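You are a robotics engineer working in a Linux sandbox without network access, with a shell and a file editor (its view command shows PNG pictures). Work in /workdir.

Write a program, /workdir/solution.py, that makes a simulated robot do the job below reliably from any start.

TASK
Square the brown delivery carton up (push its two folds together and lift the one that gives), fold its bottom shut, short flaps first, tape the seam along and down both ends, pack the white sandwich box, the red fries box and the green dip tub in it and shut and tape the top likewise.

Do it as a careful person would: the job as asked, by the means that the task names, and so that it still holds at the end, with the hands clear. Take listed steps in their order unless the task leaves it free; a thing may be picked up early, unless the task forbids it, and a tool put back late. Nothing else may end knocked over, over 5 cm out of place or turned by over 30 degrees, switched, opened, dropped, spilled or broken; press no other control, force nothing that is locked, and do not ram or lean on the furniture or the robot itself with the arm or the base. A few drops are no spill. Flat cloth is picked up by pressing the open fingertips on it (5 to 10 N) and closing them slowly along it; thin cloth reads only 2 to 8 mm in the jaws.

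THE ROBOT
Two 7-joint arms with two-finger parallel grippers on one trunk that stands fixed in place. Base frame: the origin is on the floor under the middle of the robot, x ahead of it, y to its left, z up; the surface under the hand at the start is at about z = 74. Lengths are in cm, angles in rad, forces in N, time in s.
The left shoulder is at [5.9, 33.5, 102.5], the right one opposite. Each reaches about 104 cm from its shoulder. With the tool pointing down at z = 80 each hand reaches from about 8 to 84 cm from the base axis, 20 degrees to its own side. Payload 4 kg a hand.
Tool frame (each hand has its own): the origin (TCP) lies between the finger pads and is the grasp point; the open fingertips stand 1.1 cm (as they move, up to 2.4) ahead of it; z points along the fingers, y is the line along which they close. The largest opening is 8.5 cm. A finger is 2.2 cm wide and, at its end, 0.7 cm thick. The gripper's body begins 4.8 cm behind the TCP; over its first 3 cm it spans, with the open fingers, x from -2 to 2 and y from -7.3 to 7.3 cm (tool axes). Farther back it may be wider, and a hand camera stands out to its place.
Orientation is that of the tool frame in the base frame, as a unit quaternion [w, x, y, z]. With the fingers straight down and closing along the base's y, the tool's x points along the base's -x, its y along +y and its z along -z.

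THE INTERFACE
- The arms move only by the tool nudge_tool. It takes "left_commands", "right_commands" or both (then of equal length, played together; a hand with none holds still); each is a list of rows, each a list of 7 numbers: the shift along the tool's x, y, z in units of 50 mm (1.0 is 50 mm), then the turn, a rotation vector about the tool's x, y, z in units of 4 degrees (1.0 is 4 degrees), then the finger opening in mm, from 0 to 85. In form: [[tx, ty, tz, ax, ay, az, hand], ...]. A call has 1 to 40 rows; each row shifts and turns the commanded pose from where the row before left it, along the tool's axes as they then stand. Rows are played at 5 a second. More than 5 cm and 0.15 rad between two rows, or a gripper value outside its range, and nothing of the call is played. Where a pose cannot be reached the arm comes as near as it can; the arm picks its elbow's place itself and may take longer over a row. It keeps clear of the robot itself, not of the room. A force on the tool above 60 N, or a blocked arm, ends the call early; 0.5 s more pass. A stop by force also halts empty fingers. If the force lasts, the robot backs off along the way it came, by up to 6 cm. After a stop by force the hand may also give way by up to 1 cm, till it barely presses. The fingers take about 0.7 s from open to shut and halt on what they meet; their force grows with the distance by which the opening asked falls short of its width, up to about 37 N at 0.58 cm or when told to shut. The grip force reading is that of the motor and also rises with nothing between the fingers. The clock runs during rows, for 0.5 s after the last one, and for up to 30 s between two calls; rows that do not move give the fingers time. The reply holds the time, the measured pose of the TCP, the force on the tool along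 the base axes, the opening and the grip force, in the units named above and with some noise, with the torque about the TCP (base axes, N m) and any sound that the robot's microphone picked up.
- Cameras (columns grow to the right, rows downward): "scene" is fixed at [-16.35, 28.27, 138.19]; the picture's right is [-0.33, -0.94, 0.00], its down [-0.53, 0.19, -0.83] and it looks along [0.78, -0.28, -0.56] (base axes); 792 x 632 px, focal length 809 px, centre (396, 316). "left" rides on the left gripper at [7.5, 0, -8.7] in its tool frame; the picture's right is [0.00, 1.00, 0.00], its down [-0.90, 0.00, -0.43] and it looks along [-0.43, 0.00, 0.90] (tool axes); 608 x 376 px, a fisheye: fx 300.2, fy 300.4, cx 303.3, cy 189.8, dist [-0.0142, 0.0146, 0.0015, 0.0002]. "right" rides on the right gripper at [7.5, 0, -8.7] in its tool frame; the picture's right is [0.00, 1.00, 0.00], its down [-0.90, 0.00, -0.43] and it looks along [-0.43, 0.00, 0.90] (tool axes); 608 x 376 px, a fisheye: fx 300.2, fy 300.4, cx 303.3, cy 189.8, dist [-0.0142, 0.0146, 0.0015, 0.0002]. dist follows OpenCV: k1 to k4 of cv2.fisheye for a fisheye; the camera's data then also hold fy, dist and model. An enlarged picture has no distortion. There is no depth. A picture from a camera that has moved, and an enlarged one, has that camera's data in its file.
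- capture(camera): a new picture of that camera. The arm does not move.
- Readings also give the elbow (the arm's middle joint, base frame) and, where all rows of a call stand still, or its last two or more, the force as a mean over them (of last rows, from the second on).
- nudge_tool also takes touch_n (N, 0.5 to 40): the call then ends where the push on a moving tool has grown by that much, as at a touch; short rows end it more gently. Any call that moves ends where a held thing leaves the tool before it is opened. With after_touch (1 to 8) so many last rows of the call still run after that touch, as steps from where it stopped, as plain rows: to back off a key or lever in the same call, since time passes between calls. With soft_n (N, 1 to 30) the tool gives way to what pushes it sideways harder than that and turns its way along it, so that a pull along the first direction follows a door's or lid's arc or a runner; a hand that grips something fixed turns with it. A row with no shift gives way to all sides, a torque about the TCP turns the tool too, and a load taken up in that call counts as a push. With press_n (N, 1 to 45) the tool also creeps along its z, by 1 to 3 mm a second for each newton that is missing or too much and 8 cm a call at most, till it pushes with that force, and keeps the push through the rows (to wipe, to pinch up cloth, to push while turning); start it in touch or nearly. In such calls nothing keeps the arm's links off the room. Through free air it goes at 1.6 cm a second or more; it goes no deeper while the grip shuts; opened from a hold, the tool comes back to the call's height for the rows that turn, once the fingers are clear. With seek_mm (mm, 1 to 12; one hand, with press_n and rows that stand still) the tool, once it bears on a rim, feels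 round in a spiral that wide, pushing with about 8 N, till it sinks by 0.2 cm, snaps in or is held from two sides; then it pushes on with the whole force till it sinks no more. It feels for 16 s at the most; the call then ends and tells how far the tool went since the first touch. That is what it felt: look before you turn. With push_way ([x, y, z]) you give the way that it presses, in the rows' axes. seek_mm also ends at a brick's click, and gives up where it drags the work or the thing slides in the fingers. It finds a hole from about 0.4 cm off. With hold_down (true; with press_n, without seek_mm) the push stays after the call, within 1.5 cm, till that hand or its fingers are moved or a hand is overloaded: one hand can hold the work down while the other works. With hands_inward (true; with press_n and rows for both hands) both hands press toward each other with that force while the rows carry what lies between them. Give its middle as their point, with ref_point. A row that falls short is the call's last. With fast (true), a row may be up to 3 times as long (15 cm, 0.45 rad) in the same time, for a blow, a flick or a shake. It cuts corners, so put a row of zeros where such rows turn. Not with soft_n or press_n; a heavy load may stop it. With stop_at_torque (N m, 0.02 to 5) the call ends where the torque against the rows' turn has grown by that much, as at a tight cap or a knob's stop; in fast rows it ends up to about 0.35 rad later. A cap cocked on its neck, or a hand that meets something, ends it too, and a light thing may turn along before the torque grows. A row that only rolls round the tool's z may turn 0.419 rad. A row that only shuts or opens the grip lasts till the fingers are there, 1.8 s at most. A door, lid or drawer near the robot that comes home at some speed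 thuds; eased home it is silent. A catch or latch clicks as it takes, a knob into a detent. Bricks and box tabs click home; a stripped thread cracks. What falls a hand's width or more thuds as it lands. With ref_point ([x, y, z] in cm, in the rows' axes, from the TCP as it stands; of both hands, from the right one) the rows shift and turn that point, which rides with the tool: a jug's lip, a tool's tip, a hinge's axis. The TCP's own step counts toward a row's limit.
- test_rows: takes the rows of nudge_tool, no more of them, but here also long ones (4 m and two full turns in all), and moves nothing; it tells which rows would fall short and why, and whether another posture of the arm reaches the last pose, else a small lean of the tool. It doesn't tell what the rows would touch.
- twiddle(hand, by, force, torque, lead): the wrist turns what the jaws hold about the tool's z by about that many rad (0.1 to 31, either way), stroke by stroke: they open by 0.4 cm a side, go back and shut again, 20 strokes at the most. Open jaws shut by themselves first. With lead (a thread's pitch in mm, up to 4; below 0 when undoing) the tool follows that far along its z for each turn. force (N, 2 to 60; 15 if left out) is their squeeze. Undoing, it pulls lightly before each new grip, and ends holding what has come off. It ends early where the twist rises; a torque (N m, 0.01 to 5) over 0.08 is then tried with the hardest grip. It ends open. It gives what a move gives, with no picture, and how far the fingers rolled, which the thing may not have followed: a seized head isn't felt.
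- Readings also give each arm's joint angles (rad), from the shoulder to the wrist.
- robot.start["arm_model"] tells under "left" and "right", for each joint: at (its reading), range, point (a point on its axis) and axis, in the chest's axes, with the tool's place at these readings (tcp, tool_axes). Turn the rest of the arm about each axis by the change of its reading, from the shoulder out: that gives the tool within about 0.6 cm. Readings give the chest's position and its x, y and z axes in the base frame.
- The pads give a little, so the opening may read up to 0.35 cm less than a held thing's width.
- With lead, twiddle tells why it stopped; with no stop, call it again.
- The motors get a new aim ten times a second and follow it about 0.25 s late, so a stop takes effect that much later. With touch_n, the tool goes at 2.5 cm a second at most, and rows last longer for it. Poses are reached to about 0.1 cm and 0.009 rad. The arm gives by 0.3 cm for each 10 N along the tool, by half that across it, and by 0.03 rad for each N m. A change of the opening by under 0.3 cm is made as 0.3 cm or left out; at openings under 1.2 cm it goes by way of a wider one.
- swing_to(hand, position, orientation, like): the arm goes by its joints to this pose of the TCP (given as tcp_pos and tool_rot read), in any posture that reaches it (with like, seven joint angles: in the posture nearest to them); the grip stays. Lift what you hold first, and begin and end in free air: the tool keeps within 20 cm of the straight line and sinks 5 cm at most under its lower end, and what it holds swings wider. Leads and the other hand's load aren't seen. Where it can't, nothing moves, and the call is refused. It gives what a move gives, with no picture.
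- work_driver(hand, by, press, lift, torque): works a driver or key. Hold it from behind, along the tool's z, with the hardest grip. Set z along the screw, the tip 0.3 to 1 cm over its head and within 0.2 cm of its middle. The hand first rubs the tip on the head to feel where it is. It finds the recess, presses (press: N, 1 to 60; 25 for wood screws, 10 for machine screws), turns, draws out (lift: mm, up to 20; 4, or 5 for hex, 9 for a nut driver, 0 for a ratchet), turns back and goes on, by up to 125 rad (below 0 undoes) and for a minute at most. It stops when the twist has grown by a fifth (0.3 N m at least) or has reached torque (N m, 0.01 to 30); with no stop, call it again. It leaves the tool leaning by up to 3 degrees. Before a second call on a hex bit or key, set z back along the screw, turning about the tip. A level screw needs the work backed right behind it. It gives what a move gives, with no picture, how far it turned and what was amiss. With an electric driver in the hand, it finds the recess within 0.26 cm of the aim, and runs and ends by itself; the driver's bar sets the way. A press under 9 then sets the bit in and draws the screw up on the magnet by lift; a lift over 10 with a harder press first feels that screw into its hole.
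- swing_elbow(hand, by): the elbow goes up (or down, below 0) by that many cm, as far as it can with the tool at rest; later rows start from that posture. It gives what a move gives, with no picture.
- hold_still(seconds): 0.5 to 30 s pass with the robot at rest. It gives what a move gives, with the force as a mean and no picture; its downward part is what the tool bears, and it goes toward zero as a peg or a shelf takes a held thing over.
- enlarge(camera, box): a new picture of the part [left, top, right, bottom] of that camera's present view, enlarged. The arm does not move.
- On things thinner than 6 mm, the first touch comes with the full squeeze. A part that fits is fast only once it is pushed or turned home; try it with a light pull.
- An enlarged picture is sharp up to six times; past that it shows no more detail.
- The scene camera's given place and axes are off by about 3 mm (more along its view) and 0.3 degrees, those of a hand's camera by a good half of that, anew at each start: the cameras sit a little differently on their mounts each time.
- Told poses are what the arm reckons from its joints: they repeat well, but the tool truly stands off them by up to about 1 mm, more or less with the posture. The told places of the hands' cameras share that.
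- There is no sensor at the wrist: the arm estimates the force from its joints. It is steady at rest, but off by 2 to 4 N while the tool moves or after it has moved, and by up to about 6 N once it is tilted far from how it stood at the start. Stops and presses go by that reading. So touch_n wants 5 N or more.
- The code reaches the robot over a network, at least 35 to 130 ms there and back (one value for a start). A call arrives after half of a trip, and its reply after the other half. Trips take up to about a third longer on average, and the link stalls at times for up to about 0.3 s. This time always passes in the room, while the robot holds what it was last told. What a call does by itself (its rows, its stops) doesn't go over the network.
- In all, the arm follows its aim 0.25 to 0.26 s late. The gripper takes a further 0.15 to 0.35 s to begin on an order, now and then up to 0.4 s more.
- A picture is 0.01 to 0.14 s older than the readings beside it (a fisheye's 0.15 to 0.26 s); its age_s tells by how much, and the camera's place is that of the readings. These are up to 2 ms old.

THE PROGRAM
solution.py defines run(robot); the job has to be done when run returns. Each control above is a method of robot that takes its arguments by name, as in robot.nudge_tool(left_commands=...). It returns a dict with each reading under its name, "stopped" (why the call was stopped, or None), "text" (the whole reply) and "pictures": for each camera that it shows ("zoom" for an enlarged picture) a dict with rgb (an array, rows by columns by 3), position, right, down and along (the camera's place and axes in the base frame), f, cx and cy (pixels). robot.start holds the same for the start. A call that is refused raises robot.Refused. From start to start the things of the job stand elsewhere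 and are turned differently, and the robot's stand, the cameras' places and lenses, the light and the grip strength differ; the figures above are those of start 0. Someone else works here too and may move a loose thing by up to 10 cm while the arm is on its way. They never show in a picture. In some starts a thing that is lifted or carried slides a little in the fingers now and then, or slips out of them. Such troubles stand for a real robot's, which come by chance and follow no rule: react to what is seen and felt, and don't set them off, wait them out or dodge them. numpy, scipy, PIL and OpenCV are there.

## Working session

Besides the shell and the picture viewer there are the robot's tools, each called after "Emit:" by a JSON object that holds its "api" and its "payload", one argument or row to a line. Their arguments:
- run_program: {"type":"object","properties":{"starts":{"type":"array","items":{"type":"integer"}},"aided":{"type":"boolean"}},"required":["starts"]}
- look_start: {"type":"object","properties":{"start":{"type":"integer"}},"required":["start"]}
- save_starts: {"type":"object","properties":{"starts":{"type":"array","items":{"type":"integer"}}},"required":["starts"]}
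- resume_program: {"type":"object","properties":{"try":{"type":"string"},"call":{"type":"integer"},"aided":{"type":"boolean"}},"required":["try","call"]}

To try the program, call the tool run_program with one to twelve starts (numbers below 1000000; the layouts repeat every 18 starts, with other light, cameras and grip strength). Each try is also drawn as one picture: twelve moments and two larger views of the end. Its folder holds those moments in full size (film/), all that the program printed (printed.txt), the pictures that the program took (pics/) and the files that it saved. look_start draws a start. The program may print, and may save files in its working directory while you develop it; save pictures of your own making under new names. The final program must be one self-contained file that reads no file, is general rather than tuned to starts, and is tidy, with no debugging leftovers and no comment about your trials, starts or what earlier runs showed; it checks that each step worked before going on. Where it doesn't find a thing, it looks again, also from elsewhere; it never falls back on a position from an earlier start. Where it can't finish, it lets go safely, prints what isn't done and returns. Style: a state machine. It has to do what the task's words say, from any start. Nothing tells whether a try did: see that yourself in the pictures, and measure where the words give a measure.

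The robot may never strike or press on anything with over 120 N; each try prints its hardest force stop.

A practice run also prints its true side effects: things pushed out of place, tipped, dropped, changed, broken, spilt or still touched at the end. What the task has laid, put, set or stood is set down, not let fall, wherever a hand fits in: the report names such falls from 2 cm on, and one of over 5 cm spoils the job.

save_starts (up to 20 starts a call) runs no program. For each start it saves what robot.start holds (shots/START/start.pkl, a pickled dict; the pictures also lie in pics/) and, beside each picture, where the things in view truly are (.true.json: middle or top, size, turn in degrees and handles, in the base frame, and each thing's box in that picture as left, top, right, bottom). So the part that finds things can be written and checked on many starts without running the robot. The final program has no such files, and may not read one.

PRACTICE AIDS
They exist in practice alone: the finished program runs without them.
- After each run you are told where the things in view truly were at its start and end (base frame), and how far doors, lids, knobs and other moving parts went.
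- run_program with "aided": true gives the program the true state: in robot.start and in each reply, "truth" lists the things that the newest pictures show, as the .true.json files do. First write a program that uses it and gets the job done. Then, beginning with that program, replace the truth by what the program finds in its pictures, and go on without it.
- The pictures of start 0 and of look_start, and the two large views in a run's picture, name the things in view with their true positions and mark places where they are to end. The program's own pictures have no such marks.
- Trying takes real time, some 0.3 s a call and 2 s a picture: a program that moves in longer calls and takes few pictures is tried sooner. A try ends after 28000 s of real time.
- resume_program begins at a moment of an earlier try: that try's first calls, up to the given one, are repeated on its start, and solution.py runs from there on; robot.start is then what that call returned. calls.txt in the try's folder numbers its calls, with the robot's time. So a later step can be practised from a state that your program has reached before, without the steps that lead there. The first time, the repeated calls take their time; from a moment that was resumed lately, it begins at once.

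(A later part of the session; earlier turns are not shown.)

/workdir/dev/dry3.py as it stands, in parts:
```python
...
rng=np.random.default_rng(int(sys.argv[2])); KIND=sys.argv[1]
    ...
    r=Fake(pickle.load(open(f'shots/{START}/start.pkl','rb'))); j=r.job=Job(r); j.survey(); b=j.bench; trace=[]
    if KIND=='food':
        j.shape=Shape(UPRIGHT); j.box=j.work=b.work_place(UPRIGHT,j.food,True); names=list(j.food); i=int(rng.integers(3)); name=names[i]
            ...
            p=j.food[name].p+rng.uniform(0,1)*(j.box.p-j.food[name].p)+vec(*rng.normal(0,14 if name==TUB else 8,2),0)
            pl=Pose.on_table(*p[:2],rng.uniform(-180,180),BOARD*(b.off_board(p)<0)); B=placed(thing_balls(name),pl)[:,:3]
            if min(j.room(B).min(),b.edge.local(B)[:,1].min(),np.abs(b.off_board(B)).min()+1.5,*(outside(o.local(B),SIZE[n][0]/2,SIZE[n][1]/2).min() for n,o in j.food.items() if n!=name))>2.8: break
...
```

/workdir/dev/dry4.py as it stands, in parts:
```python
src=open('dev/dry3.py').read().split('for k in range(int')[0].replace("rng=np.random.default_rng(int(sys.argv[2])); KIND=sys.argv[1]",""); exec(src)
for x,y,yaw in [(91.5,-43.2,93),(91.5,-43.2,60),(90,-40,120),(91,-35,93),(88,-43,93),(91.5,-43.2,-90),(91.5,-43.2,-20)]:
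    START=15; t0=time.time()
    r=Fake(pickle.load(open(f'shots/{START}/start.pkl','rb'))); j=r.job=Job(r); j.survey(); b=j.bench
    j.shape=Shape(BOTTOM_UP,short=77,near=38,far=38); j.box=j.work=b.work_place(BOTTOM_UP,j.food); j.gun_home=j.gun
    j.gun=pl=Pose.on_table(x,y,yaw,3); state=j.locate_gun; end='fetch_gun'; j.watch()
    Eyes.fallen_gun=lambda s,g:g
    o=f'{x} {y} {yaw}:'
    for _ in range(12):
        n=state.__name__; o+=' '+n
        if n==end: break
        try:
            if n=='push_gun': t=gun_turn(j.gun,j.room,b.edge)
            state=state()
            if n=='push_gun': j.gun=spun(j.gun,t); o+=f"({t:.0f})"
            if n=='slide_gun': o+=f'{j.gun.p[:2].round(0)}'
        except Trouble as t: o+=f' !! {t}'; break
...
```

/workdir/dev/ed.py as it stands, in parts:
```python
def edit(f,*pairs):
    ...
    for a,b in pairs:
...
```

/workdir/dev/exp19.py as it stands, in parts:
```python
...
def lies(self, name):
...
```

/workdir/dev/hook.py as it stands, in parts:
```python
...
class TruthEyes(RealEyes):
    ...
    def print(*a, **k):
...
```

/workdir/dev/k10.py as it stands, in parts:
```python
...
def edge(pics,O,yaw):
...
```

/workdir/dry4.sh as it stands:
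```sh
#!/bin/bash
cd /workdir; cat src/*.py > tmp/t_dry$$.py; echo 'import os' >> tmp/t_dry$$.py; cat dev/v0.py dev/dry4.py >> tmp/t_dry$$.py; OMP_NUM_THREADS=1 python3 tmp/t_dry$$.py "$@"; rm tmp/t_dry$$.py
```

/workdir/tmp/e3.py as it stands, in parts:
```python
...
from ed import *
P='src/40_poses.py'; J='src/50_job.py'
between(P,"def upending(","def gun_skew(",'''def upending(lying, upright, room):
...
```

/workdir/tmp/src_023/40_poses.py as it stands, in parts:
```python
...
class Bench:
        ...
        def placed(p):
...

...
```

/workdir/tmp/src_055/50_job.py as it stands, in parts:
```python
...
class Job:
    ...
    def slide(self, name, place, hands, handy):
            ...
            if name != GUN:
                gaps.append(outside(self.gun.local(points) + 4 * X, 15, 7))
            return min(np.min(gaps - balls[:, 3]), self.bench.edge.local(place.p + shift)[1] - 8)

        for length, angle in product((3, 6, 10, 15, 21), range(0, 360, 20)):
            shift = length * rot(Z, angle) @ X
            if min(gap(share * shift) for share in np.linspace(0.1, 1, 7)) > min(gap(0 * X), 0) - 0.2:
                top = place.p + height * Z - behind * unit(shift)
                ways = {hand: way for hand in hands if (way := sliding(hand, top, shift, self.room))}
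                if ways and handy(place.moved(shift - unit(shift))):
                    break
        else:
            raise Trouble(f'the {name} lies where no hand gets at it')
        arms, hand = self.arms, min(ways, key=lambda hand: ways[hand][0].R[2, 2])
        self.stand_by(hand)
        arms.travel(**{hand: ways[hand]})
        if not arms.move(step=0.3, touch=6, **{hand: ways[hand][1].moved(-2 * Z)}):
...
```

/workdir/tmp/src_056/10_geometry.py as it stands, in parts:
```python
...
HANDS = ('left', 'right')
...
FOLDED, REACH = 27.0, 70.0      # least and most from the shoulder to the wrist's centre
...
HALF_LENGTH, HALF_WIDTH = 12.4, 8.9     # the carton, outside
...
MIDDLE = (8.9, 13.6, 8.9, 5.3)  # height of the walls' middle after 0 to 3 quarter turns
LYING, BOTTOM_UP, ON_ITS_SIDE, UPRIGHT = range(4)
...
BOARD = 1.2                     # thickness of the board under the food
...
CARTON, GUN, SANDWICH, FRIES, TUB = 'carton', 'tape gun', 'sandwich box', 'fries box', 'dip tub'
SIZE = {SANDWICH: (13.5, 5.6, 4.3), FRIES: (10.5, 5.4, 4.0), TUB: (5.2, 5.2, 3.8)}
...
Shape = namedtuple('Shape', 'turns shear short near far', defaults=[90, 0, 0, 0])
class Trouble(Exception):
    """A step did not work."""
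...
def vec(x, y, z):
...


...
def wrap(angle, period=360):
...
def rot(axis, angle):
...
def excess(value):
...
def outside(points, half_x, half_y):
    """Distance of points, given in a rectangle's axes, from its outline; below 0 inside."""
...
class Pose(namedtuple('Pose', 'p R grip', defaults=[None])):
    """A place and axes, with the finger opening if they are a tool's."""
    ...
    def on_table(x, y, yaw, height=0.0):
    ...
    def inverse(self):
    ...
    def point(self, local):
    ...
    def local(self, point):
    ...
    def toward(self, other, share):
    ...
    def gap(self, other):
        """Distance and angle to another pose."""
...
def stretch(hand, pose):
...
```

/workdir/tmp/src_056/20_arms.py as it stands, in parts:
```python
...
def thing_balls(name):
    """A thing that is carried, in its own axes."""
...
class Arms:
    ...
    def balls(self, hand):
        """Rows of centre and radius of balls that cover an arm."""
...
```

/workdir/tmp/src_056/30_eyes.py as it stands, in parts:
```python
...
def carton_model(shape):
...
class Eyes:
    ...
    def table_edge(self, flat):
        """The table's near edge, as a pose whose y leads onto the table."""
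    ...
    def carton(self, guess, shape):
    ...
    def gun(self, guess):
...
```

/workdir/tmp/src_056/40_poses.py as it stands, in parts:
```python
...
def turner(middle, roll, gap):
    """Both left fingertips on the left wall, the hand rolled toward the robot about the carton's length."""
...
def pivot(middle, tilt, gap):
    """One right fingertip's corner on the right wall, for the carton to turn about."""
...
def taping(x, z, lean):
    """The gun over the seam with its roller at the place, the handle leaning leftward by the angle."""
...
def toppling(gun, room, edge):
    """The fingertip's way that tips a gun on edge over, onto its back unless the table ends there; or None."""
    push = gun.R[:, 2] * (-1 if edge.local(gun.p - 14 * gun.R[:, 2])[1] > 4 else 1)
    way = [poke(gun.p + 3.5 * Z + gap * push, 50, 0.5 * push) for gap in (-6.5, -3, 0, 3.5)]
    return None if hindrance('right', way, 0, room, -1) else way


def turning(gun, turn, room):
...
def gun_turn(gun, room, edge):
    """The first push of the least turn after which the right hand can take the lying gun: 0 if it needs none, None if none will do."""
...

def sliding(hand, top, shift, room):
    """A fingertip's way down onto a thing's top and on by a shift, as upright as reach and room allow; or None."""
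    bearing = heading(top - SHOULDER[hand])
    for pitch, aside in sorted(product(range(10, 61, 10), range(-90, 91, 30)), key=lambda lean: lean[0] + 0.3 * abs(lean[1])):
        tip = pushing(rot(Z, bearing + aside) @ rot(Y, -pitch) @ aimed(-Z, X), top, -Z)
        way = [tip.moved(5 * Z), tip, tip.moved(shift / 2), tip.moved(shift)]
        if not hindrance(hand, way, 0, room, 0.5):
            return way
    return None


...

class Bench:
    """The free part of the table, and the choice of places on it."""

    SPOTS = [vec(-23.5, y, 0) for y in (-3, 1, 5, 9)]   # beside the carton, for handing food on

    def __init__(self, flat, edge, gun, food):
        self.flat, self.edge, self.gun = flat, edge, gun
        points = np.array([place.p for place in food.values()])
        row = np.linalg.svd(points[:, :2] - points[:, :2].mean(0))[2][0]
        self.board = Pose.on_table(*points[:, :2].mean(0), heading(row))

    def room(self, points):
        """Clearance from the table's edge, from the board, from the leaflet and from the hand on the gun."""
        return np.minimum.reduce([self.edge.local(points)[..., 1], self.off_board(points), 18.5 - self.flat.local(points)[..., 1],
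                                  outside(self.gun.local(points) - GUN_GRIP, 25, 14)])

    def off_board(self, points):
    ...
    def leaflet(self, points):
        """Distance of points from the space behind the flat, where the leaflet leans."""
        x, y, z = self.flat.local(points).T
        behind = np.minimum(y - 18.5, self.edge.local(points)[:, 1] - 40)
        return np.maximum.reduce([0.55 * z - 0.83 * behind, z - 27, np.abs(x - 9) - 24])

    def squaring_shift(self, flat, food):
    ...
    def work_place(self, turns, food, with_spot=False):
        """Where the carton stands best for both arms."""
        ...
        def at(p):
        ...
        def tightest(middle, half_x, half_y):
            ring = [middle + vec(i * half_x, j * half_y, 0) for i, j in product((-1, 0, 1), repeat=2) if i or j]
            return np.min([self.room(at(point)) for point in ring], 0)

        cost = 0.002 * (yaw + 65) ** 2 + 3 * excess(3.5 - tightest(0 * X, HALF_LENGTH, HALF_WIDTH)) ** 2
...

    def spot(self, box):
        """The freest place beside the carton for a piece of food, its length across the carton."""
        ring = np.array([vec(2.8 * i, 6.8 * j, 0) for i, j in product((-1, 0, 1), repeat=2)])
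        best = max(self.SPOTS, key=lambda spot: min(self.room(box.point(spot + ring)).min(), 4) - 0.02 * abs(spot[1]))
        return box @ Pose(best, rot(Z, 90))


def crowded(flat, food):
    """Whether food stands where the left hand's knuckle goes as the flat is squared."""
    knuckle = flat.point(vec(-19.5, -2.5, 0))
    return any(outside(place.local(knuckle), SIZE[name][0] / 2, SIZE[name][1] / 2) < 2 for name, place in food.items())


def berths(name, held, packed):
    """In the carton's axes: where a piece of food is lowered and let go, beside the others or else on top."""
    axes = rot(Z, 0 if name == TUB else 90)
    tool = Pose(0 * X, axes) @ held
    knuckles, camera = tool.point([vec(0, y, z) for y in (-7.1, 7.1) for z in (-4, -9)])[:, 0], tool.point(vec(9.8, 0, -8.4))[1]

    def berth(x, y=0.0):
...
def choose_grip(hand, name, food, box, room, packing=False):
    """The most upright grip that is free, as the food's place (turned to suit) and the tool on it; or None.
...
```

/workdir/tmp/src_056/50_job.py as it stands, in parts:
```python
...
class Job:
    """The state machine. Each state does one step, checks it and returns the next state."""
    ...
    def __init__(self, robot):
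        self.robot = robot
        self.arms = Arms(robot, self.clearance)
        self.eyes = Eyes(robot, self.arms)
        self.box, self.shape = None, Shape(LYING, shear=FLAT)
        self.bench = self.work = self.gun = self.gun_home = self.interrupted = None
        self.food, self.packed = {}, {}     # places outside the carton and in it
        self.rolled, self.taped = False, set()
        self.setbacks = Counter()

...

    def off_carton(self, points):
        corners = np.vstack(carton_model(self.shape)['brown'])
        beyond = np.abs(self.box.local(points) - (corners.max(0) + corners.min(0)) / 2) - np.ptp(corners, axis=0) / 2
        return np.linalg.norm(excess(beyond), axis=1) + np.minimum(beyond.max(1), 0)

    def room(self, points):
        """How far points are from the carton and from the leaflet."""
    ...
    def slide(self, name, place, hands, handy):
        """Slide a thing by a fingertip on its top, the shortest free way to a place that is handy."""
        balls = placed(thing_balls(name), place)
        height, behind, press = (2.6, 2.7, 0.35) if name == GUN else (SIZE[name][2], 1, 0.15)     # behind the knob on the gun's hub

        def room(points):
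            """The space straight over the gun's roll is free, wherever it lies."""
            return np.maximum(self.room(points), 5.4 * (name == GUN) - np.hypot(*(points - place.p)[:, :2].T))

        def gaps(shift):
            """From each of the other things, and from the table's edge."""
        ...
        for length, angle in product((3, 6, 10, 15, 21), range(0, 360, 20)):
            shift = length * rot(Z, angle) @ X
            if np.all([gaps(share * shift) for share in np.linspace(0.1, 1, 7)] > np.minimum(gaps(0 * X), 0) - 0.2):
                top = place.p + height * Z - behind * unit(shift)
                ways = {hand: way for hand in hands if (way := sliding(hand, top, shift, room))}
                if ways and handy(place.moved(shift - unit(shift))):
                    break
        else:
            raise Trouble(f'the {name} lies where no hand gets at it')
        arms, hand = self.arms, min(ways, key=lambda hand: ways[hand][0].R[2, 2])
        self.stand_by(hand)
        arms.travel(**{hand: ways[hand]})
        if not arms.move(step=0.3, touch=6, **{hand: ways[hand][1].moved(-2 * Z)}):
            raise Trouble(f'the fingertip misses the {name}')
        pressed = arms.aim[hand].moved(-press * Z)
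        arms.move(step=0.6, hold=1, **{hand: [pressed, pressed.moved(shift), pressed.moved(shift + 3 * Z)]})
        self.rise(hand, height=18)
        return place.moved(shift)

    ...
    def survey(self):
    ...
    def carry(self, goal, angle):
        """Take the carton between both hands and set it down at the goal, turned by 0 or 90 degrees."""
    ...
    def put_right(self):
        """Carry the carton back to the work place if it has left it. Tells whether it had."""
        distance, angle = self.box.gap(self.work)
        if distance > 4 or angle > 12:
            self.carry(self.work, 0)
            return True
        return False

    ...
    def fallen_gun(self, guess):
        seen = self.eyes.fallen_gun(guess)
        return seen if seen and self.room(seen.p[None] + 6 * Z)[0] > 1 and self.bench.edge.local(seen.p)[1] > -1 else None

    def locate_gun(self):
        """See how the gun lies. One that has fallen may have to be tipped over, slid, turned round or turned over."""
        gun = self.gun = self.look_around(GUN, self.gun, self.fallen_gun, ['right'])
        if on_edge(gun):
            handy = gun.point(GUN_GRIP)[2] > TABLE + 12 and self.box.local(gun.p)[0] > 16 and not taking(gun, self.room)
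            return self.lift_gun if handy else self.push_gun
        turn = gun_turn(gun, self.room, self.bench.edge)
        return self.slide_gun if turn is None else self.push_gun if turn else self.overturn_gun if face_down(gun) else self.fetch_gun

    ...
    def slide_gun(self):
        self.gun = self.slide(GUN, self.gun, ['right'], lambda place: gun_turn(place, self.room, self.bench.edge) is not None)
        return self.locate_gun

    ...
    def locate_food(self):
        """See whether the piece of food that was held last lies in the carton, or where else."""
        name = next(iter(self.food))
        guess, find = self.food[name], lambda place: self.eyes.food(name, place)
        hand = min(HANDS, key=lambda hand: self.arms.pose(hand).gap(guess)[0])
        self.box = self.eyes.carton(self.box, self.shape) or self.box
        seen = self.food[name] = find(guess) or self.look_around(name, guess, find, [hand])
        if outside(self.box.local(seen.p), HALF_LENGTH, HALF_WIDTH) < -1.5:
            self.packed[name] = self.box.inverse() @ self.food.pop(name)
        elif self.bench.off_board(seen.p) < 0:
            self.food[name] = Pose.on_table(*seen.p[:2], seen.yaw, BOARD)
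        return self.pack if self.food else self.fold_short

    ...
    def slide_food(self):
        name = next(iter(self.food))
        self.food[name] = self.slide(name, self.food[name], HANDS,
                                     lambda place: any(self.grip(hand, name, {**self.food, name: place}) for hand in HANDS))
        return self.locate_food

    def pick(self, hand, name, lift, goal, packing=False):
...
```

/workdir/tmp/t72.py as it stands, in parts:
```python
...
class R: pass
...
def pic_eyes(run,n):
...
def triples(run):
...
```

```bash
cd /workdir; sed -n 118,142p runs/056_start321/calls.txt | tr '\n' ';'; echo; sed -n 118,142p runs/055_start303/calls.txt | tr '\n' ';'; echo; sed -n 118,142p runs/056_start303/calls.txt | tr '\n' ';'; ls runs/056_start321/film
```

```text
118 258.4 s capture;119 260.8 s nudge_tool;120 262.8 s nudge_tool;121 265.2 s nudge_tool;122 267.6 s nudge_tool;123 269.0 s nudge_tool;124 270.1 s nudge_tool;125 271.3 s nudge_tool;126 272.5 s nudge_tool;127 273.7 s nudge_tool;128 275.0 s nudge_tool;129 276.2 s nudge_tool;130 277.4 s nudge_tool;131 279.3 s nudge_tool;132 281.3 s nudge_tool;133 286.0 s nudge_tool;134 288.3 s nudge_tool;135 290.1 s nudge_tool;136 291.4 s nudge_tool;137 294.9 s nudge_tool;138 294.9 s capture;139 295.2 s capture;140 295.4 s capture;141 303.2 s nudge_tool;142 303.3 s capture;
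118 263.7 s nudge_tool;119 265.7 s nudge_tool;120 268.1 s nudge_tool;121 270.5 s nudge_tool;122 272.2 s nudge_tool;123 274.1 s nudge_tool;124 275.9 s nudge_tool;125 277.7 s nudge_tool;126 279.6 s nudge_tool;127 281.1 s nudge_tool;128 284.6 s nudge_tool;129 284.7 s capture;130 285.0 s capture;131 285.3 s capture;132 300.2 s nudge_tool;133 303.7 s nudge_tool;134 308.1 s nudge_tool;135 313.4 s nudge_tool;136 314.8 s nudge_tool;137 318.2 s nudge_tool;138 318.4 s capture;139 318.7 s capture;140 319.0 s capture;141 330.4 s nudge_tool;142 330.5 s capture;
118 262.8 s nudge_tool;119 264.8 s nudge_tool;120 267.2 s nudge_tool;121 269.6 s nudge_tool;122 271.0 s nudge_tool;123 272.2 s nudge_tool;124 273.4 s nudge_tool;125 274.6 s nudge_tool;126 275.8 s nudge_tool;127 277.0 s nudge_tool;128 278.2 s nudge_tool;129 280.2 s nudge_tool;130 281.4 s nudge_tool;131 283.4 s nudge_tool;132 289.6 s nudge_tool;133 291.0 s nudge_tool;134 292.2 s nudge_tool;135 293.4 s nudge_tool;136 294.6 s nudge_tool;137 295.8 s nudge_tool;138 298.0 s nudge_tool;139 300.2 s nudge_tool;140 302.4 s nudge_tool;141 304.2 s nudge_tool;142 306.5 s nudge_tool;00_0s.png
01_48s.png
02_81s.png
03_144s.png
04_199s.png
05_258s.png
06_337s.png
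07_383s.png
08_423s.png
09_461s.png
10_492s.png
11_524s.png
```

View /workdir/runs/056_start321/film.png

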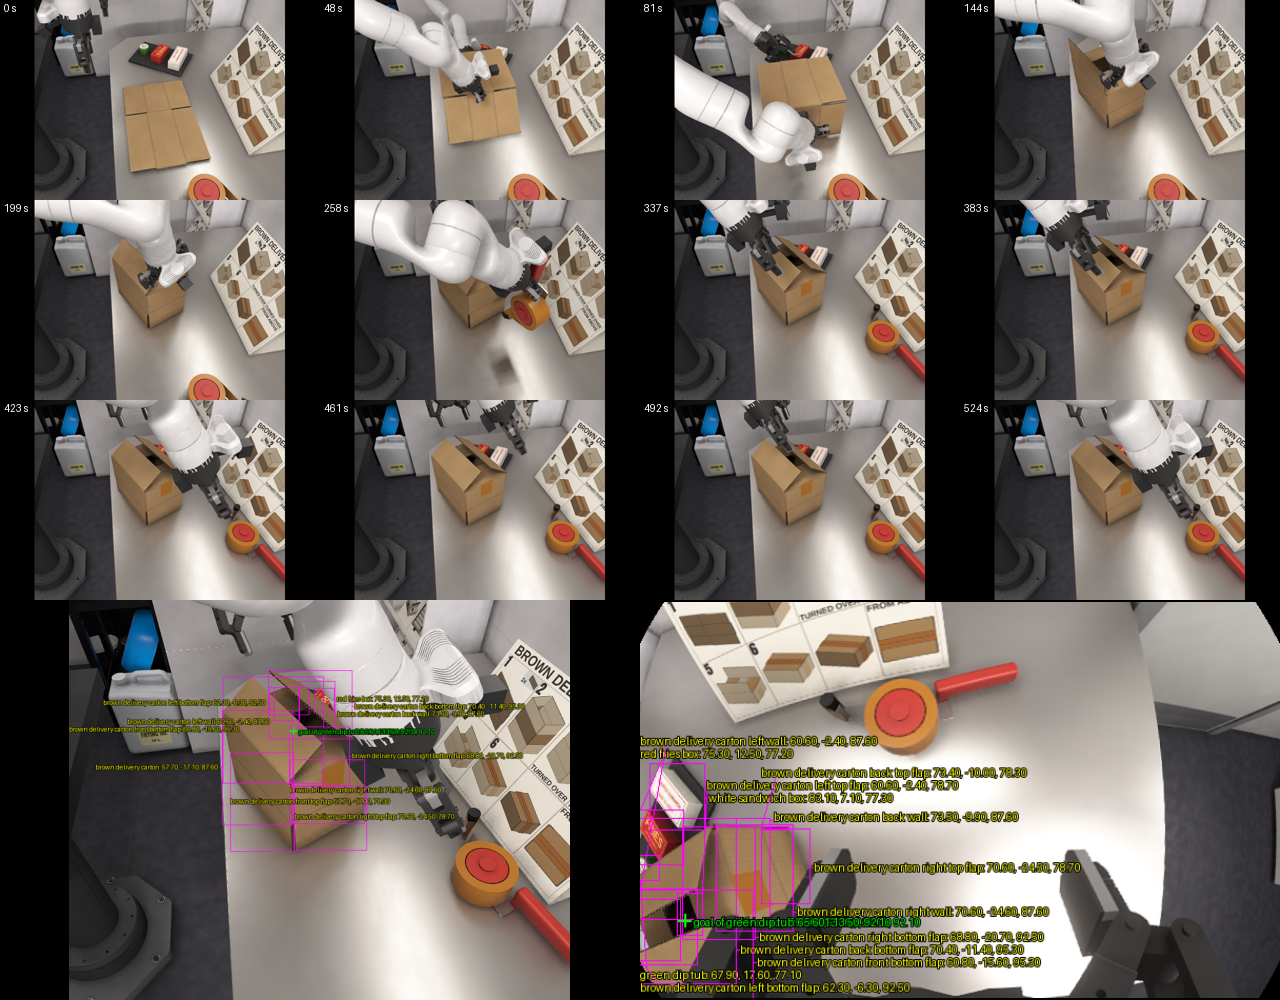

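View /workdir/runs/056_start315/film.png

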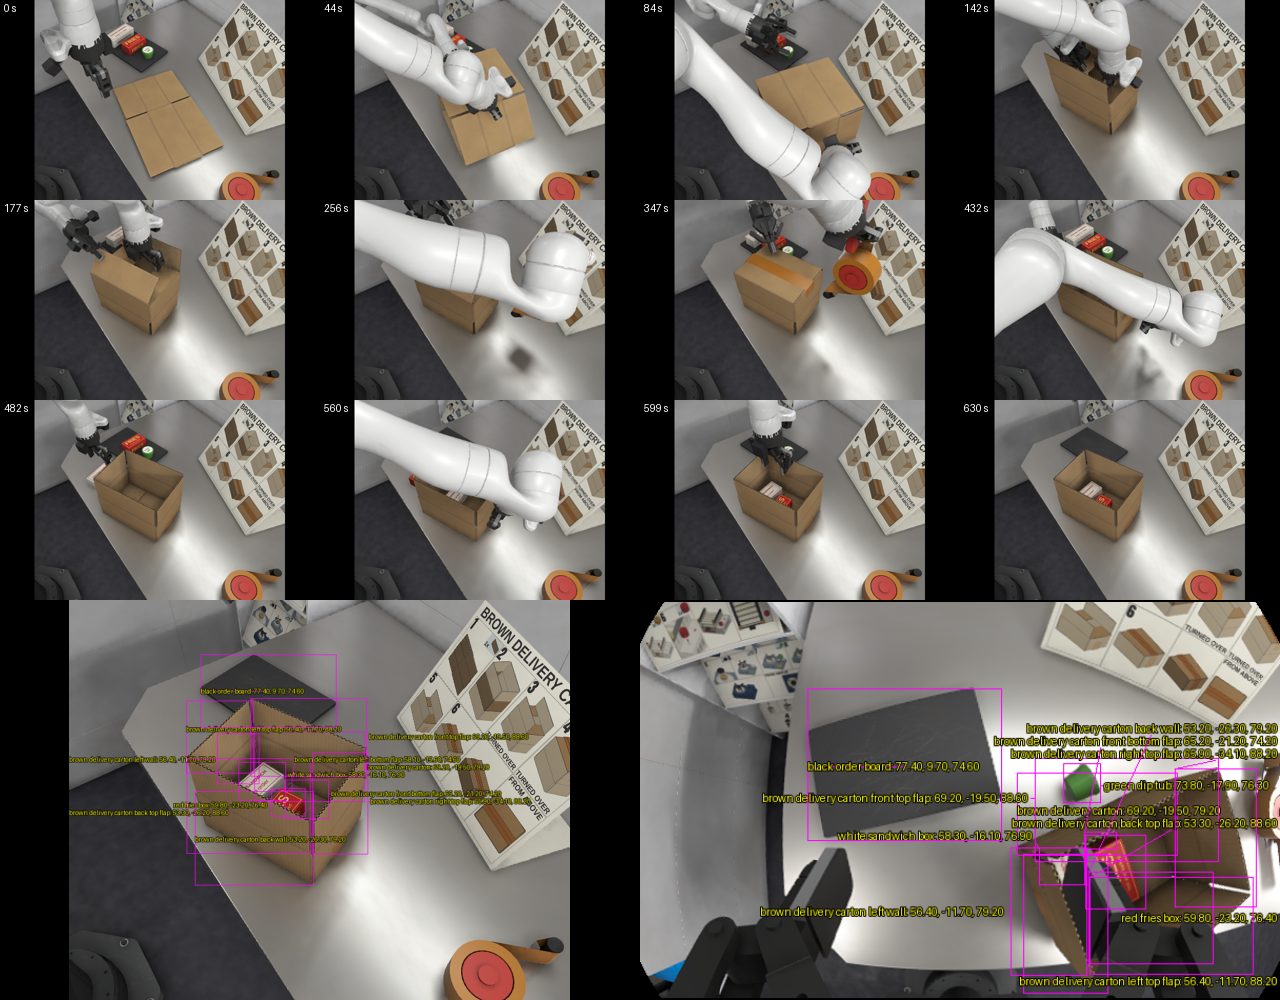

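```bash
cd /workdir && cat > dev/v73.py <<'EOF'
exec(open('src/50_job.py').read())
run='056_start321'
e=pic_eyes(run,1); f=e.survey(); print({k:(v.p,round(v.yaw)) for k,v in f.items()})
flat=f[CARTON]; edge=e.table_edge(flat); print('edge',edge.p,edge.yaw)
food={n:f[n] for n in SIZE}
j=Job.__new__(Job); j.bench=Bench(flat,edge,f[GUN],food); j.food=food; j.shape=Shape(BOTTOM_UP,short=77,near=38,far=38)
j.box=j.bench.work_place(BOTTOM_UP,food); print('box',j.box.p,j.box.yaw)
guess=Pose.on_table(*(j.box@taping(14,j.deck,-10)).p[:2],0,3); print('guess',guess.p)
ns=[n for n in triples(run) if n>150][:5]
for n in ns:
    e=pic_eyes(run,n); s=e.fallen_gun(guess)
    print(n,s and (s.p,round(s.yaw),s.R[2],j.room(s.p[None]+6*Z),flat.local(s.p),edge.local(s.p)))
EOF
./vt.sh v73; grep -l "gun slipped" runs/0[345]*/printed.txt | while read f; do echo $f $(( $(echo $f | sed 's/.*start\([0-9]*\).*/\1/') % 18 )) $(grep -a "gun slipped" $f | tr '\n' ';' | cut -c1-100); done
```

```text
{'carton': (array([ 68.65, -17.23,  74.  ]), -90), 'tape gun': (array([ 76.36, -57.86,  77.  ]), -1), 'fries box': (array([75.39, 12.51, 75.2 ]), 54), 'dip tub': (array([67.95, 17.47, 75.2 ]), -62), 'sandwich box': (array([82.83,  7.09, 75.2 ]), 58)}
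edge [ 49.65 -17.23  74.  ] -90.00614379831575
box [ 65. -15.  74.] -65.0
guess [ 74.18 -34.7   77.  ]
163 (array([ 95.38, -40.84,  77.  ]), 107, array([0., 0., 1.]), array([0.2]), array([23.6 , 26.73,  3.  ]), array([23.6 , 45.73,  3.  ]))
167 (array([ 95.37, -40.8 ,  77.  ]), 106, array([0., 0., 1.]), array([0.2]), array([23.56, 26.72,  3.  ]), array([23.56, 45.72,  3.  ]))
171 (array([ 95.31, -40.76,  77.  ]), 106, array([0., 0., 1.]), array([0.25]), array([23.53, 26.66,  3.  ]), array([23.53, 45.66,  3.  ]))
175 (array([ 95.43, -40.89,  77.  ]), 106, array([0., 0., 1.]), array([0.15]), array([23.65, 26.78,  3.  ]), array([23.65, 45.78,  3.  ]))
179 (array([ 95.39, -40.82,  77.  ]), 106, array([0., 0., 1.]), array([0.19]), array([23.58, 26.74,  3.  ]), array([23.58, 45.74,  3.  ]))
runs/032_start0/printed.txt 0 tape: the tape gun slipped out of the fingers;tape: the tape gun slipped out of the fingers;
runs/032_start1/printed.txt 1 tape: the tape gun slipped out of the fingers;
runs/032_start11/printed.txt 11 tape: the tape gun slipped out of the fingers;
runs/032_start12/printed.txt 12 tape: the tape gun slipped out of the fingers;tape: the tape gun slipped out of the fingers;tape: th
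runs/032_start14/printed.txt 14 tape: the tape gun slipped out of the fingers;tape: the tape gun slipped out of the fingers;
runs/032_start17/printed.txt 17 tape: the tape gun slipped out of the fingers;
runs/032_start2/printed.txt 2 tape: the tape gun slipped out of the fingers;
runs/032_start4/printed.txt 4 tape: the tape gun slipped out of the fingers;
runs/032_start5/printed.txt 5 tape: the tape gun slipped out of the fingers;tape: the tape gun slipped out of the fingers;
runs/032_start7/printed.txt 7 tape: the tape gun slipped out of the fingers;
runs/032_start8/printed.txt 8 tape: the tape gun slipped out of the fingers;
runs/032_start9/printed.txt 9 tape: the tape gun slipped out of the fingers;
runs/037_start234/printed.txt 0 tape: the tape gun slipped out of the fingers;tape: the tape gun slipped out of the fingers;tape: th
runs/037_start235/printed.txt 1 tape: the tape gun slipped out of the fingers;tape: the tape gun slipped out of the fingers;tape: th
runs/037_start238/printed.txt 4 tape: the tape gun slipped out of the fingers;tape: the tape gun slipped out of the fingers;
runs/037_start241/printed.txt 7 tape: the tape gun slipped out of the fingers;
runs/037_start242/printed.txt 8 tape: the tape gun slipped out of the fingers;tape: the tape gun slipped out of the fingers;tape: th
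runs/037_start243/printed.txt 9 tape: the tape gun slipped out of the fingers;tape: the tape gun slipped out of the fingers;tape: th
runs/037_start245/printed.txt 11 tape: the tape gun slipped out of the fingers;tape: the tape gun slipped out of the fingers;
runs/037_start248/printed.txt 14 tape: the tape gun slipped out of the fingers;tape: the tape gun slipped out of the fingers;tape: th
runs/038_start252/printed.txt 0 return_gun: the tape gun slipped out of the fingers;
runs/038_start255/printed.txt 3 tape: the tape gun slipped out of the fingers;
runs/039_start264/printed.txt 12 return_gun: the tape gun slipped out of the fingers;
runs/040_start252/printed.txt 0 tape: the tape gun slipped out of the fingers;tape: the tape gun slipped out of the fingers;
runs/040_start253/printed.txt 1 tape: the tape gun slipped out of the fingers;tape: the tape gun slipped out of the fingers;
runs/040_start254/printed.txt 2 tape: the tape gun slipped out of the fingers;tape: the tape gun slipped out of the fingers;
runs/040_start255/printed.txt 3 tape: the tape gun slipped out of the fingers;tape: the tape gun slipped out of the fingers;tape: th
runs/040_start256/printed.txt 4 tape: the tape gun slipped out of the fingers;tape: the tape gun slipped out of the fingers;
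runs/040_start257/printed.txt 5 tape: the tape gun slipped out of the fingers;tape: the tape gun slipped out of the fingers;
runs/040_start258/printed.txt 6 tape: the tape gun slipped out of the fingers;tape: the tape gun slipped out of the fingers;
runs/040_start259/printed.txt 7 tape: the tape gun slipped out of the fingers;tape: the tape gun slipped out of the fingers;tape: th
runs/040_start260/printed.txt 8 tape: the tape gun slipped out of the fingers;
runs/040_start261/printed.txt 9 tape: the tape gun slipped out of the fingers;tape: the tape gun slipped out of the fingers;
runs/040_start262/printed.txt 10 tape: the tape gun slipped out of the fingers;tape: the tape gun slipped out of the fingers;
runs/040_start264/printed.txt 12 tape: the tape gun slipped out of the fingers;tape: the tape gun slipped out of the fingers;tape: th
runs/041_start252/printed.txt 0 tape: the tape gun slipped out of the fingers;tape: the tape gun slipped out of the fingers;tape: th
runs/041_start253/printed.txt 1 tape: the tape gun slipped out of the fingers;tape: the tape gun slipped out of the fingers;tape: th
runs/041_start254/printed.txt 2 tape: the tape gun slipped out of the fingers;tape: the tape gun slipped out of the fingers;
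runs/041_start255/printed.txt 3 tape: the tape gun slipped out of the fingers;tape: the tape gun slipped out of the fingers;tape: th
runs/041_start256/printed.txt 4 tape: the tape gun slipped out of the fingers;tape: the tape gun slipped out of the fingers;tape: th
runs/041_start258/printed.txt 6 tape: the tape gun slipped out of the fingers;tape: the tape gun slipped out of the fingers;
runs/041_start259/printed.txt 7 tape: the tape gun slipped out of the fingers;tape: the tape gun slipped out of the fingers;tape: th
runs/041_start260/printed.txt 8 tape: the tape gun slipped out of the fingers;tape: the tape gun slipped out of the fingers;tape: th
runs/041_start261/printed.txt 9 tape: the tape gun slipped out of the fingers;tape: the tape gun slipped out of the fingers;tape: th
runs/041_start262/printed.txt 10 tape: the tape gun slipped out of the fingers;tape: the tape gun slipped out of the fingers;tape: th
runs/042_start275/printed.txt 5 return_gun: the tape gun slipped out of the fingers;
runs/043_start257/printed.txt 5 tape: the tape gun slipped out of the fingers;
runs/043_start284/printed.txt 14 tape: the tape gun slipped out of the fingers;tape: the tape gun slipped out of the fingers;
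runs/043_start285/printed.txt 15 return_gun: the tape gun slipped out of the fingers;
runs/048_start295/printed.txt 7 tape: the tape gun slipped out of the fingers;return_gun: the tape gun slipped out of the fingers;
runs/051_start296/printed.txt 8 tape: the tape gun slipped out of the fingers;
runs/055_start303/printed.txt 15 tape: the tape gun slipped out of the fingers;
runs/056_start321/printed.txt 15 tape: the tape gun slipped out of the fingers;
```

```bash
cd /workdir && sed -n 1,30p src/10_geometry.py && python3 - <<'EOF'
import sys; sys.path.insert(0,'dev')
from ed import edit
edit('src/40_poses.py',
('''        self.flat, self.edge, self.gun = flat, edge, gun
''','''        self.flat, self.edge, self.gun = flat, edge, gun
        self.leeway = 0.0   # by which the leaflet is known to stand farther back than reckoned
'''),
('''        return np.maximum.reduce([0.55 * z - 0.83 * behind, z - 27, np.abs(x - 9) - 24])
''','''        return np.maximum.reduce([0.55 * z - 0.83 * behind + self.leeway, z - 27, np.abs(x - 9) - 24])

    def allow_for(self, balls):
        """The leaflet stands behind a thing that has come to rest in front of it."""
        self.leeway = 0.0
        self.leeway = excess(np.max(balls[:, 3] - 1.5 - self.leaflet(balls[:, :3])))
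'''),
('''    def spot(self, box):
        """The freest place beside the carton for a piece of food, its length across the carton."""
        ring = np.array([vec(2.8 * i, 6.8 * j, 0) for i, j in product((-1, 0, 1), repeat=2)])
        best = max(self.SPOTS, key=lambda spot: min(self.room(box.point(spot + ring)).min(), 4) - 0.02 * abs(spot[1]))
        return box @ Pose(best, rot(Z, 90))
''','''    def spot(self, box):
        """The freest place beside the carton for a piece of food, its length across the carton."""
        best = max(self.SPOTS, key=lambda spot: min(self.room(box.point(spot + footprint(2.8, 6.8))).min(), 4) - 0.02 * abs(spot[1]))
        return box @ Pose(best, rot(Z, 90))

    def sidings(self, box, food):
        """Places to which the upright carton can be carried without meeting anything, the nearest first."""
        middle = (MIDDLE[UPRIGHT] + 2) * Z
        hands = {'left': turner(middle, 15, 5), 'right': pivot(middle + 4 * Z, 45, 5)}
        things = np.vstack([placed(thing_balls(name), place)[:, :3] for name, place in food.items()])
        for x, y, turn in sorted(product(range(-20, 21, 5), range(-15, 1, 3), (0, -15, 15)), key=lambda step: np.linalg.norm(step * vec(1, 1, 0.4))):
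            place = box @ Pose(vec(x, y, 0), rot(Z, turn))
            corners = place.point(footprint(HALF_LENGTH, HALF_WIDTH))
            gaps = [outside(box.toward(place, share).local(things), HALF_LENGTH, HALF_WIDTH).min() for share in np.linspace(0, 1, 6)]
            if (np.hypot(x, y) > 4.5 and self.edge.local(corners)[:, 1].min() > -3 and self.off_board(corners).min() > 1
                    and self.leaflet(corners).min() > 0 and outside(self.gun.local(corners) + 4 * X, 15, 7).min() > 7
                    and min(gaps) > min(gaps[0], 4) - 0.3 and all(FOLDED + 3 < stretch(hand, place @ hands[hand]) < REACH - 1 for hand in HANDS)):
                yield place
'''),
('''class Bench:''','''def footprint(half_x, half_y):
    return np.array([vec(half_x * i, half_y * j, 0) for i, j in product((-1, 0, 1), repeat=2)])


class Bench:'''),
('''            ring = [middle + vec(i * half_x, j * half_y, 0) for i, j in product((-1, 0, 1), repeat=2) if i or j]
            return np.min([self.room(at(point)) for point in ring], 0)
''','''            return np.min([self.room(at(point)) for point in middle + footprint(half_x, half_y)], 0)
'''))
edit('src/50_job.py',
('self.bench = self.work = self.gun','self.bench = self.work = self.siding = self.gun'),
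('''    def off_carton(self, points):
        corners = np.vstack(carton_model(self.shape)['brown'])
        beyond = np.abs(self.box.local(points)''','''    def off_carton(self, points, box=None):
        corners = np.vstack(carton_model(self.shape)['brown'])
        beyond = np.abs((box or self.box).local(points)'''),
('''    def room(self, points):
        """How far points are from the carton and from the leaflet."""
        return np.minimum(self.off_carton(points), self.bench.leaflet(points))''','''    def room(self, points, box=None):
        """How far points are from the leaflet and from the carton, where it is or at another place."""
        return np.minimum(self.off_carton(points, box), self.bench.leaflet(points))'''),
('''        def room(points):
            """The space straight over the gun's roll is free, wherever it lies."""
            return np.maximum(self.room(points), 5.4 * (name == GUN) - np.hypot(*(points - place.p)[:, :2].T))

''',''),
('sliding(hand, top, shift, room)','sliding(hand, top, shift, self.room)'),
('''the shortest free way to a place that is handy."""''','''the shortest free way to a place that is handy. Tells that place, or None."""'''),
('''        else:
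            raise Trouble(f'the {name} lies where no hand gets at it')
        arms, hand''','''        else:
            return None
        arms, hand'''),
('self.room(seen.p[None] + 6 * Z)[0] > 1','self.off_carton(seen.p[None])[0] > 1'),
('''self.fallen_gun, ['right'])
''','''self.fallen_gun, ['right'])
        self.bench.allow_for(placed(thing_balls(GUN), gun))
'''),
('''        self.gun = self.slide(GUN, self.gun, ['right'], lambda place: gun_turn(place, self.room, self.bench.edge) is not None)
''','''        slid = self.slide(GUN, self.gun, ['right'], lambda place: gun_turn(place, self.room, self.bench.edge) is not None)
        if not slid:
            raise Trouble('the tape gun lies where no hand gets at it')
        self.gun = slid
'''),
('''        """Carry the carton back to the work place if it has left it. Tells whether it had."""
        distance, angle = self.box.gap(self.work)
        if distance > 4 or angle > 12:
            self.carry(self.work, 0)
''','''        """Carry the carton to where it is worked on if it is not there. Tells whether it had to."""
        goal = self.siding or self.work
        distance, angle = self.box.gap(goal)
        if distance > 4 or angle > 12:
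            self.carry(goal, 0)
'''),
('''            self.packed[name] = self.box.inverse() @ self.food.pop(name)
''','''            self.packed[name], self.siding = self.box.inverse() @ self.food.pop(name), None
'''),
('''        self.food[name] = self.slide(name, self.food[name], HANDS,
                                     lambda place: any(self.grip(hand, name, {**self.food, name: place}) for hand in HANDS))
        return self.locate_food
''','''        slid = self.slide(name, self.food[name], HANDS, lambda place: any(self.grip(hand, name, {**self.food, name: place}) for hand in HANDS))
        if not slid:
            return self.make_way
        self.food[name] = slid
        return self.locate_food

    def make_way(self):
        """Choose a place for the carton at which it no longer keeps the hands from the next piece of food."""
        name = next(iter(self.food))

        def handy(box):
            def grip(hand, packing=False):
                return choose_grip(hand, name, self.food, box, lambda points: self.room(points, box) - 0.7, packing)

            return grip('right', True) or self.bench.room(self.bench.spot(box).point(footprint(6.8, 2.8))).min() > 0 and any(map(grip, HANDS))

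        self.siding = next(filter(handy, self.bench.sidings(self.box, self.food)), None)
        if not self.siding:
            raise Trouble(f'the {name} lies where no hand gets at it')
        return self.pack
'''))
EOF
python3 - <<'EOF'
s=open('/workdir/dev/dry4.py').read()
s=s.replace("[(91.5,-43.2,93),","[(95.4,-40.8,106),(96,-38,100),(97,-45,90),(91.5,-43.2,93),")
open('/workdir/dev/dry4.py','w').write(s)
s=open('/workdir/dev/dry3.py').read()
s=s.replace("if KIND=='food':","if KIND!='gun':").replace("            pl=Pose.on_table(*p[:2],rng.uniform(-180,180),BOARD*","            if KIND=='behind': p=j.box.point(vec(rng.uniform(-14,12),rng.uniform(11.5,19),0))\n            pl=Pose.on_table(*p[:2],rng.uniform(-180,180),BOARD*")
s=s.replace("            if n=='slide_gun'","            if n=='make_way': o+=f'{j.box.local(j.siding.p)[:2].round(0)}{wrap(j.siding.yaw-j.box.yaw):.0f} edge {b.edge.local(j.siding.point(footprint(12.4,8.9)))[:,1].min():.1f}'\n            if n=='slide_gun'")
open('/workdir/dev/dry3.py','w').write(s)
EOF
(./dry4.sh > tmp/dry4.txt 2>&1; ./dry3.sh behind 2 10 > tmp/b2.txt 2>&1 ) & ./dry3.sh behind 1 16; wait; cat tmp/b2.txt tmp/dry4.txt
```

```text
"""Square a flat carton, tape its bottom, turn it over, pack it and tape its top.

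Lengths are in cm, angles in degrees, finger openings in mm. The carton's own axes are x along its
length (to the robot's right), y away from the robot and z up from the table.
"""
import re
from collections import Counter, namedtuple
from functools import lru_cache
from itertools import count, product

import cv2
import numpy as np
from scipy.spatial.transform import Rotation

X, Y, Z = np.eye(3)
HANDS = ('left', 'right')
SIDE = {'left': -1, 'right': 1}
SHOULDER = {'left': np.array([5.9, 33.5, 102.5]), 'right': np.array([5.9, -33.5, 102.5])}
TABLE = 74.0
WRIST = 31.0                    # from the TCP back to the wrist's centre
FOLDED, REACH = 27.0, 70.0      # least and most from the shoulder to the wrist's centre
LADEN = 66.0                    # the most at which the arm lifts the tape gun

HALF_LENGTH, HALF_WIDTH = 12.4, 8.9     # the carton, outside
HALF_WALL, FLAP = 5.05, 8.5
MIDDLE = (8.9, 13.6, 8.9, 5.3)  # height of the walls' middle after 0 to 3 quarter turns
LYING, BOTTOM_UP, ON_ITS_SIDE, UPRIGHT = range(4)
FLOOR = 0.8                     # of the carton, inside
BOARD = 1.2                     # thickness of the board under the food
FLAT = 2                        # angle between the walls of the flat carton
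 8 frie [-6. 15.] yaw -177 r 73: slide_food make_way[ 0. -6.]0 edge -2.5 put_in [3s] 
 4 frie [-0. 14.] yaw  166 r 72: pass_on put_in [2s] pick<pass_on l risk 9.6
 2 sand [11. 17.] yaw   77 r 85: slide_food make_way[-5.  0.]0 edge 4.3 pass_on put_in [4s] 
16 sand [ 2. 17.] yaw  103 r 76: put_in [1s] 
13 dip  [-12.  16.] yaw -168 r 75: pass_on put_in [2s] 
 3 frie [-1. 17.] yaw  -65 r 79: slide_food pass_on put_in [4s] watch l CAB 2.0; pick<pass_on l risk 1.8
 9 dip  [ 7. 13.] yaw  -83 r 70: slide_food make_way[ 0. -6.]0 edge -2.4 put_in [3s] 
 3 dip  [-8. 16.] yaw  172 r 78: pass_on put_in [2s] watch l CAB 2.0; pick<pass_on l risk 2.0
17 dip  [-3. 16.] yaw -109 r 77: pass_on put_in [2s] pick<pass_on l risk 8.2
 8 dip  [ 3. 13.] yaw  162 r 73: slide_food make_way[ 0. -6.]0 edge -2.5 put_in [3s] 
15 sand [-10.  14.] yaw   -1 r 73: pass_on put_in [2s] 
 0 dip  [-7. 15.] yaw  -80 r 78: slide_food slide_food pass_on put_in [4s] pick<pass_on l risk 5.2
 6 frie [-3. 18.] yaw  113 r 79: slide_food make_way !! the fries box lies where no hand gets at it [5s] 
 1 dip  [12. 13.] yaw  -20 r 72: slide_food make_way[-5. -3.]0 edge -1.0 put_in [3s] 
 5 sand [-11.  14.] yaw   37 r 72: pass_on put_in [3s] pick<pass_on l risk 4.0
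 8 frie [ 5. 14.] yaw   46 r 74: slide_food make_way[-5. -3.]0 edge 2.0 put_in [3s] 
15 sand [ 2. 17.] yaw  -47 r 77: slide_food pass_on put_in [3s] pick<pass_on r risk 2.8
15 sand [-11.  13.] yaw -157 r 72: slide_food pass_on put_in [4s] pick<pass_on l risk 4.5
 9 dip  [-1. 16.] yaw -162 r 72: slide_food pass_on put_in [3s] pick<pass_on l risk 2.1
 3 frie [-1. 17.] yaw    4 r 79: pass_on put_in [2s] watch l CAB 2.0; pick<pass_on l risk 2.5
13 frie [ 4. 15.] yaw -152 r 76: slide_food make_way[ 0. -6.]0 edge -2.6 put_in [3s] 
 5 dip  [ 6. 15.] yaw  -44 r 75: slide_food make_way[-5. -6.]0 edge -1.3 put_in [3s] 
17 sand [10. 17.] yaw   89 r 81: slide_food make_way[ 5. -3.]0 edge -1.9 pass_on put_in [6s] 
15 frie [ 4. 16.] yaw -100 r 76: slide_food make_way[-5. -3.]0 edge -2.9 put_in [3s] 
14 sand [-7. 18.] yaw -126 r 73: put_in [1s] 
 5 sand [ 9. 16.] yaw  142 r 77: slide_food make_way[ 0. -6.]15 edge -0.4 pass_on put_in [4s] pick<pass_on r risk 1.1
95.4 -40.8 106: slide_gun[ 81. -36.] slide_gun[ 74. -42.] push_gun(-45) fetch_gun [6s] 
96 -38 100: slide_gun[ 82. -33.] slide_gun[ 74. -39.] push_gun(-45) fetch_gun [6s] 
97 -45 90: slide_gun[ 83. -40.] slide_gun[ 73. -40.] fetch_gun [6s] 
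91.5 -43.2 93: slide_gun[ 84. -37.] slide_gun[ 74. -40.] push_gun(-30) fetch_gun [5s] 
91.5 -43.2 60: slide_gun[ 91. -40.] fetch_gun [2s] 
90 -40 120: slide_gun[ 80. -40.] slide_gun[ 74. -42.] push_gun(-60) fetch_gun [4s] 
91 -35 93: slide_gun[ 83. -29.] slide_gun[ 76. -42.] push_gun(-45) fetch_gun [4s] 
88 -43 93: slide_gun[ 80. -37.] slide_gun[ 75. -39.] fetch_gun [4s] 
91.5 -43.2 -90: slide_gun[ 87. -47.] slide_gun[ 81. -45.] push_gun(38) slide_gun[ 78. -45.] push_gun(30) fetch_gun [5s] 
91.5 -43.2 -20: fetch_gun [1s] 
```

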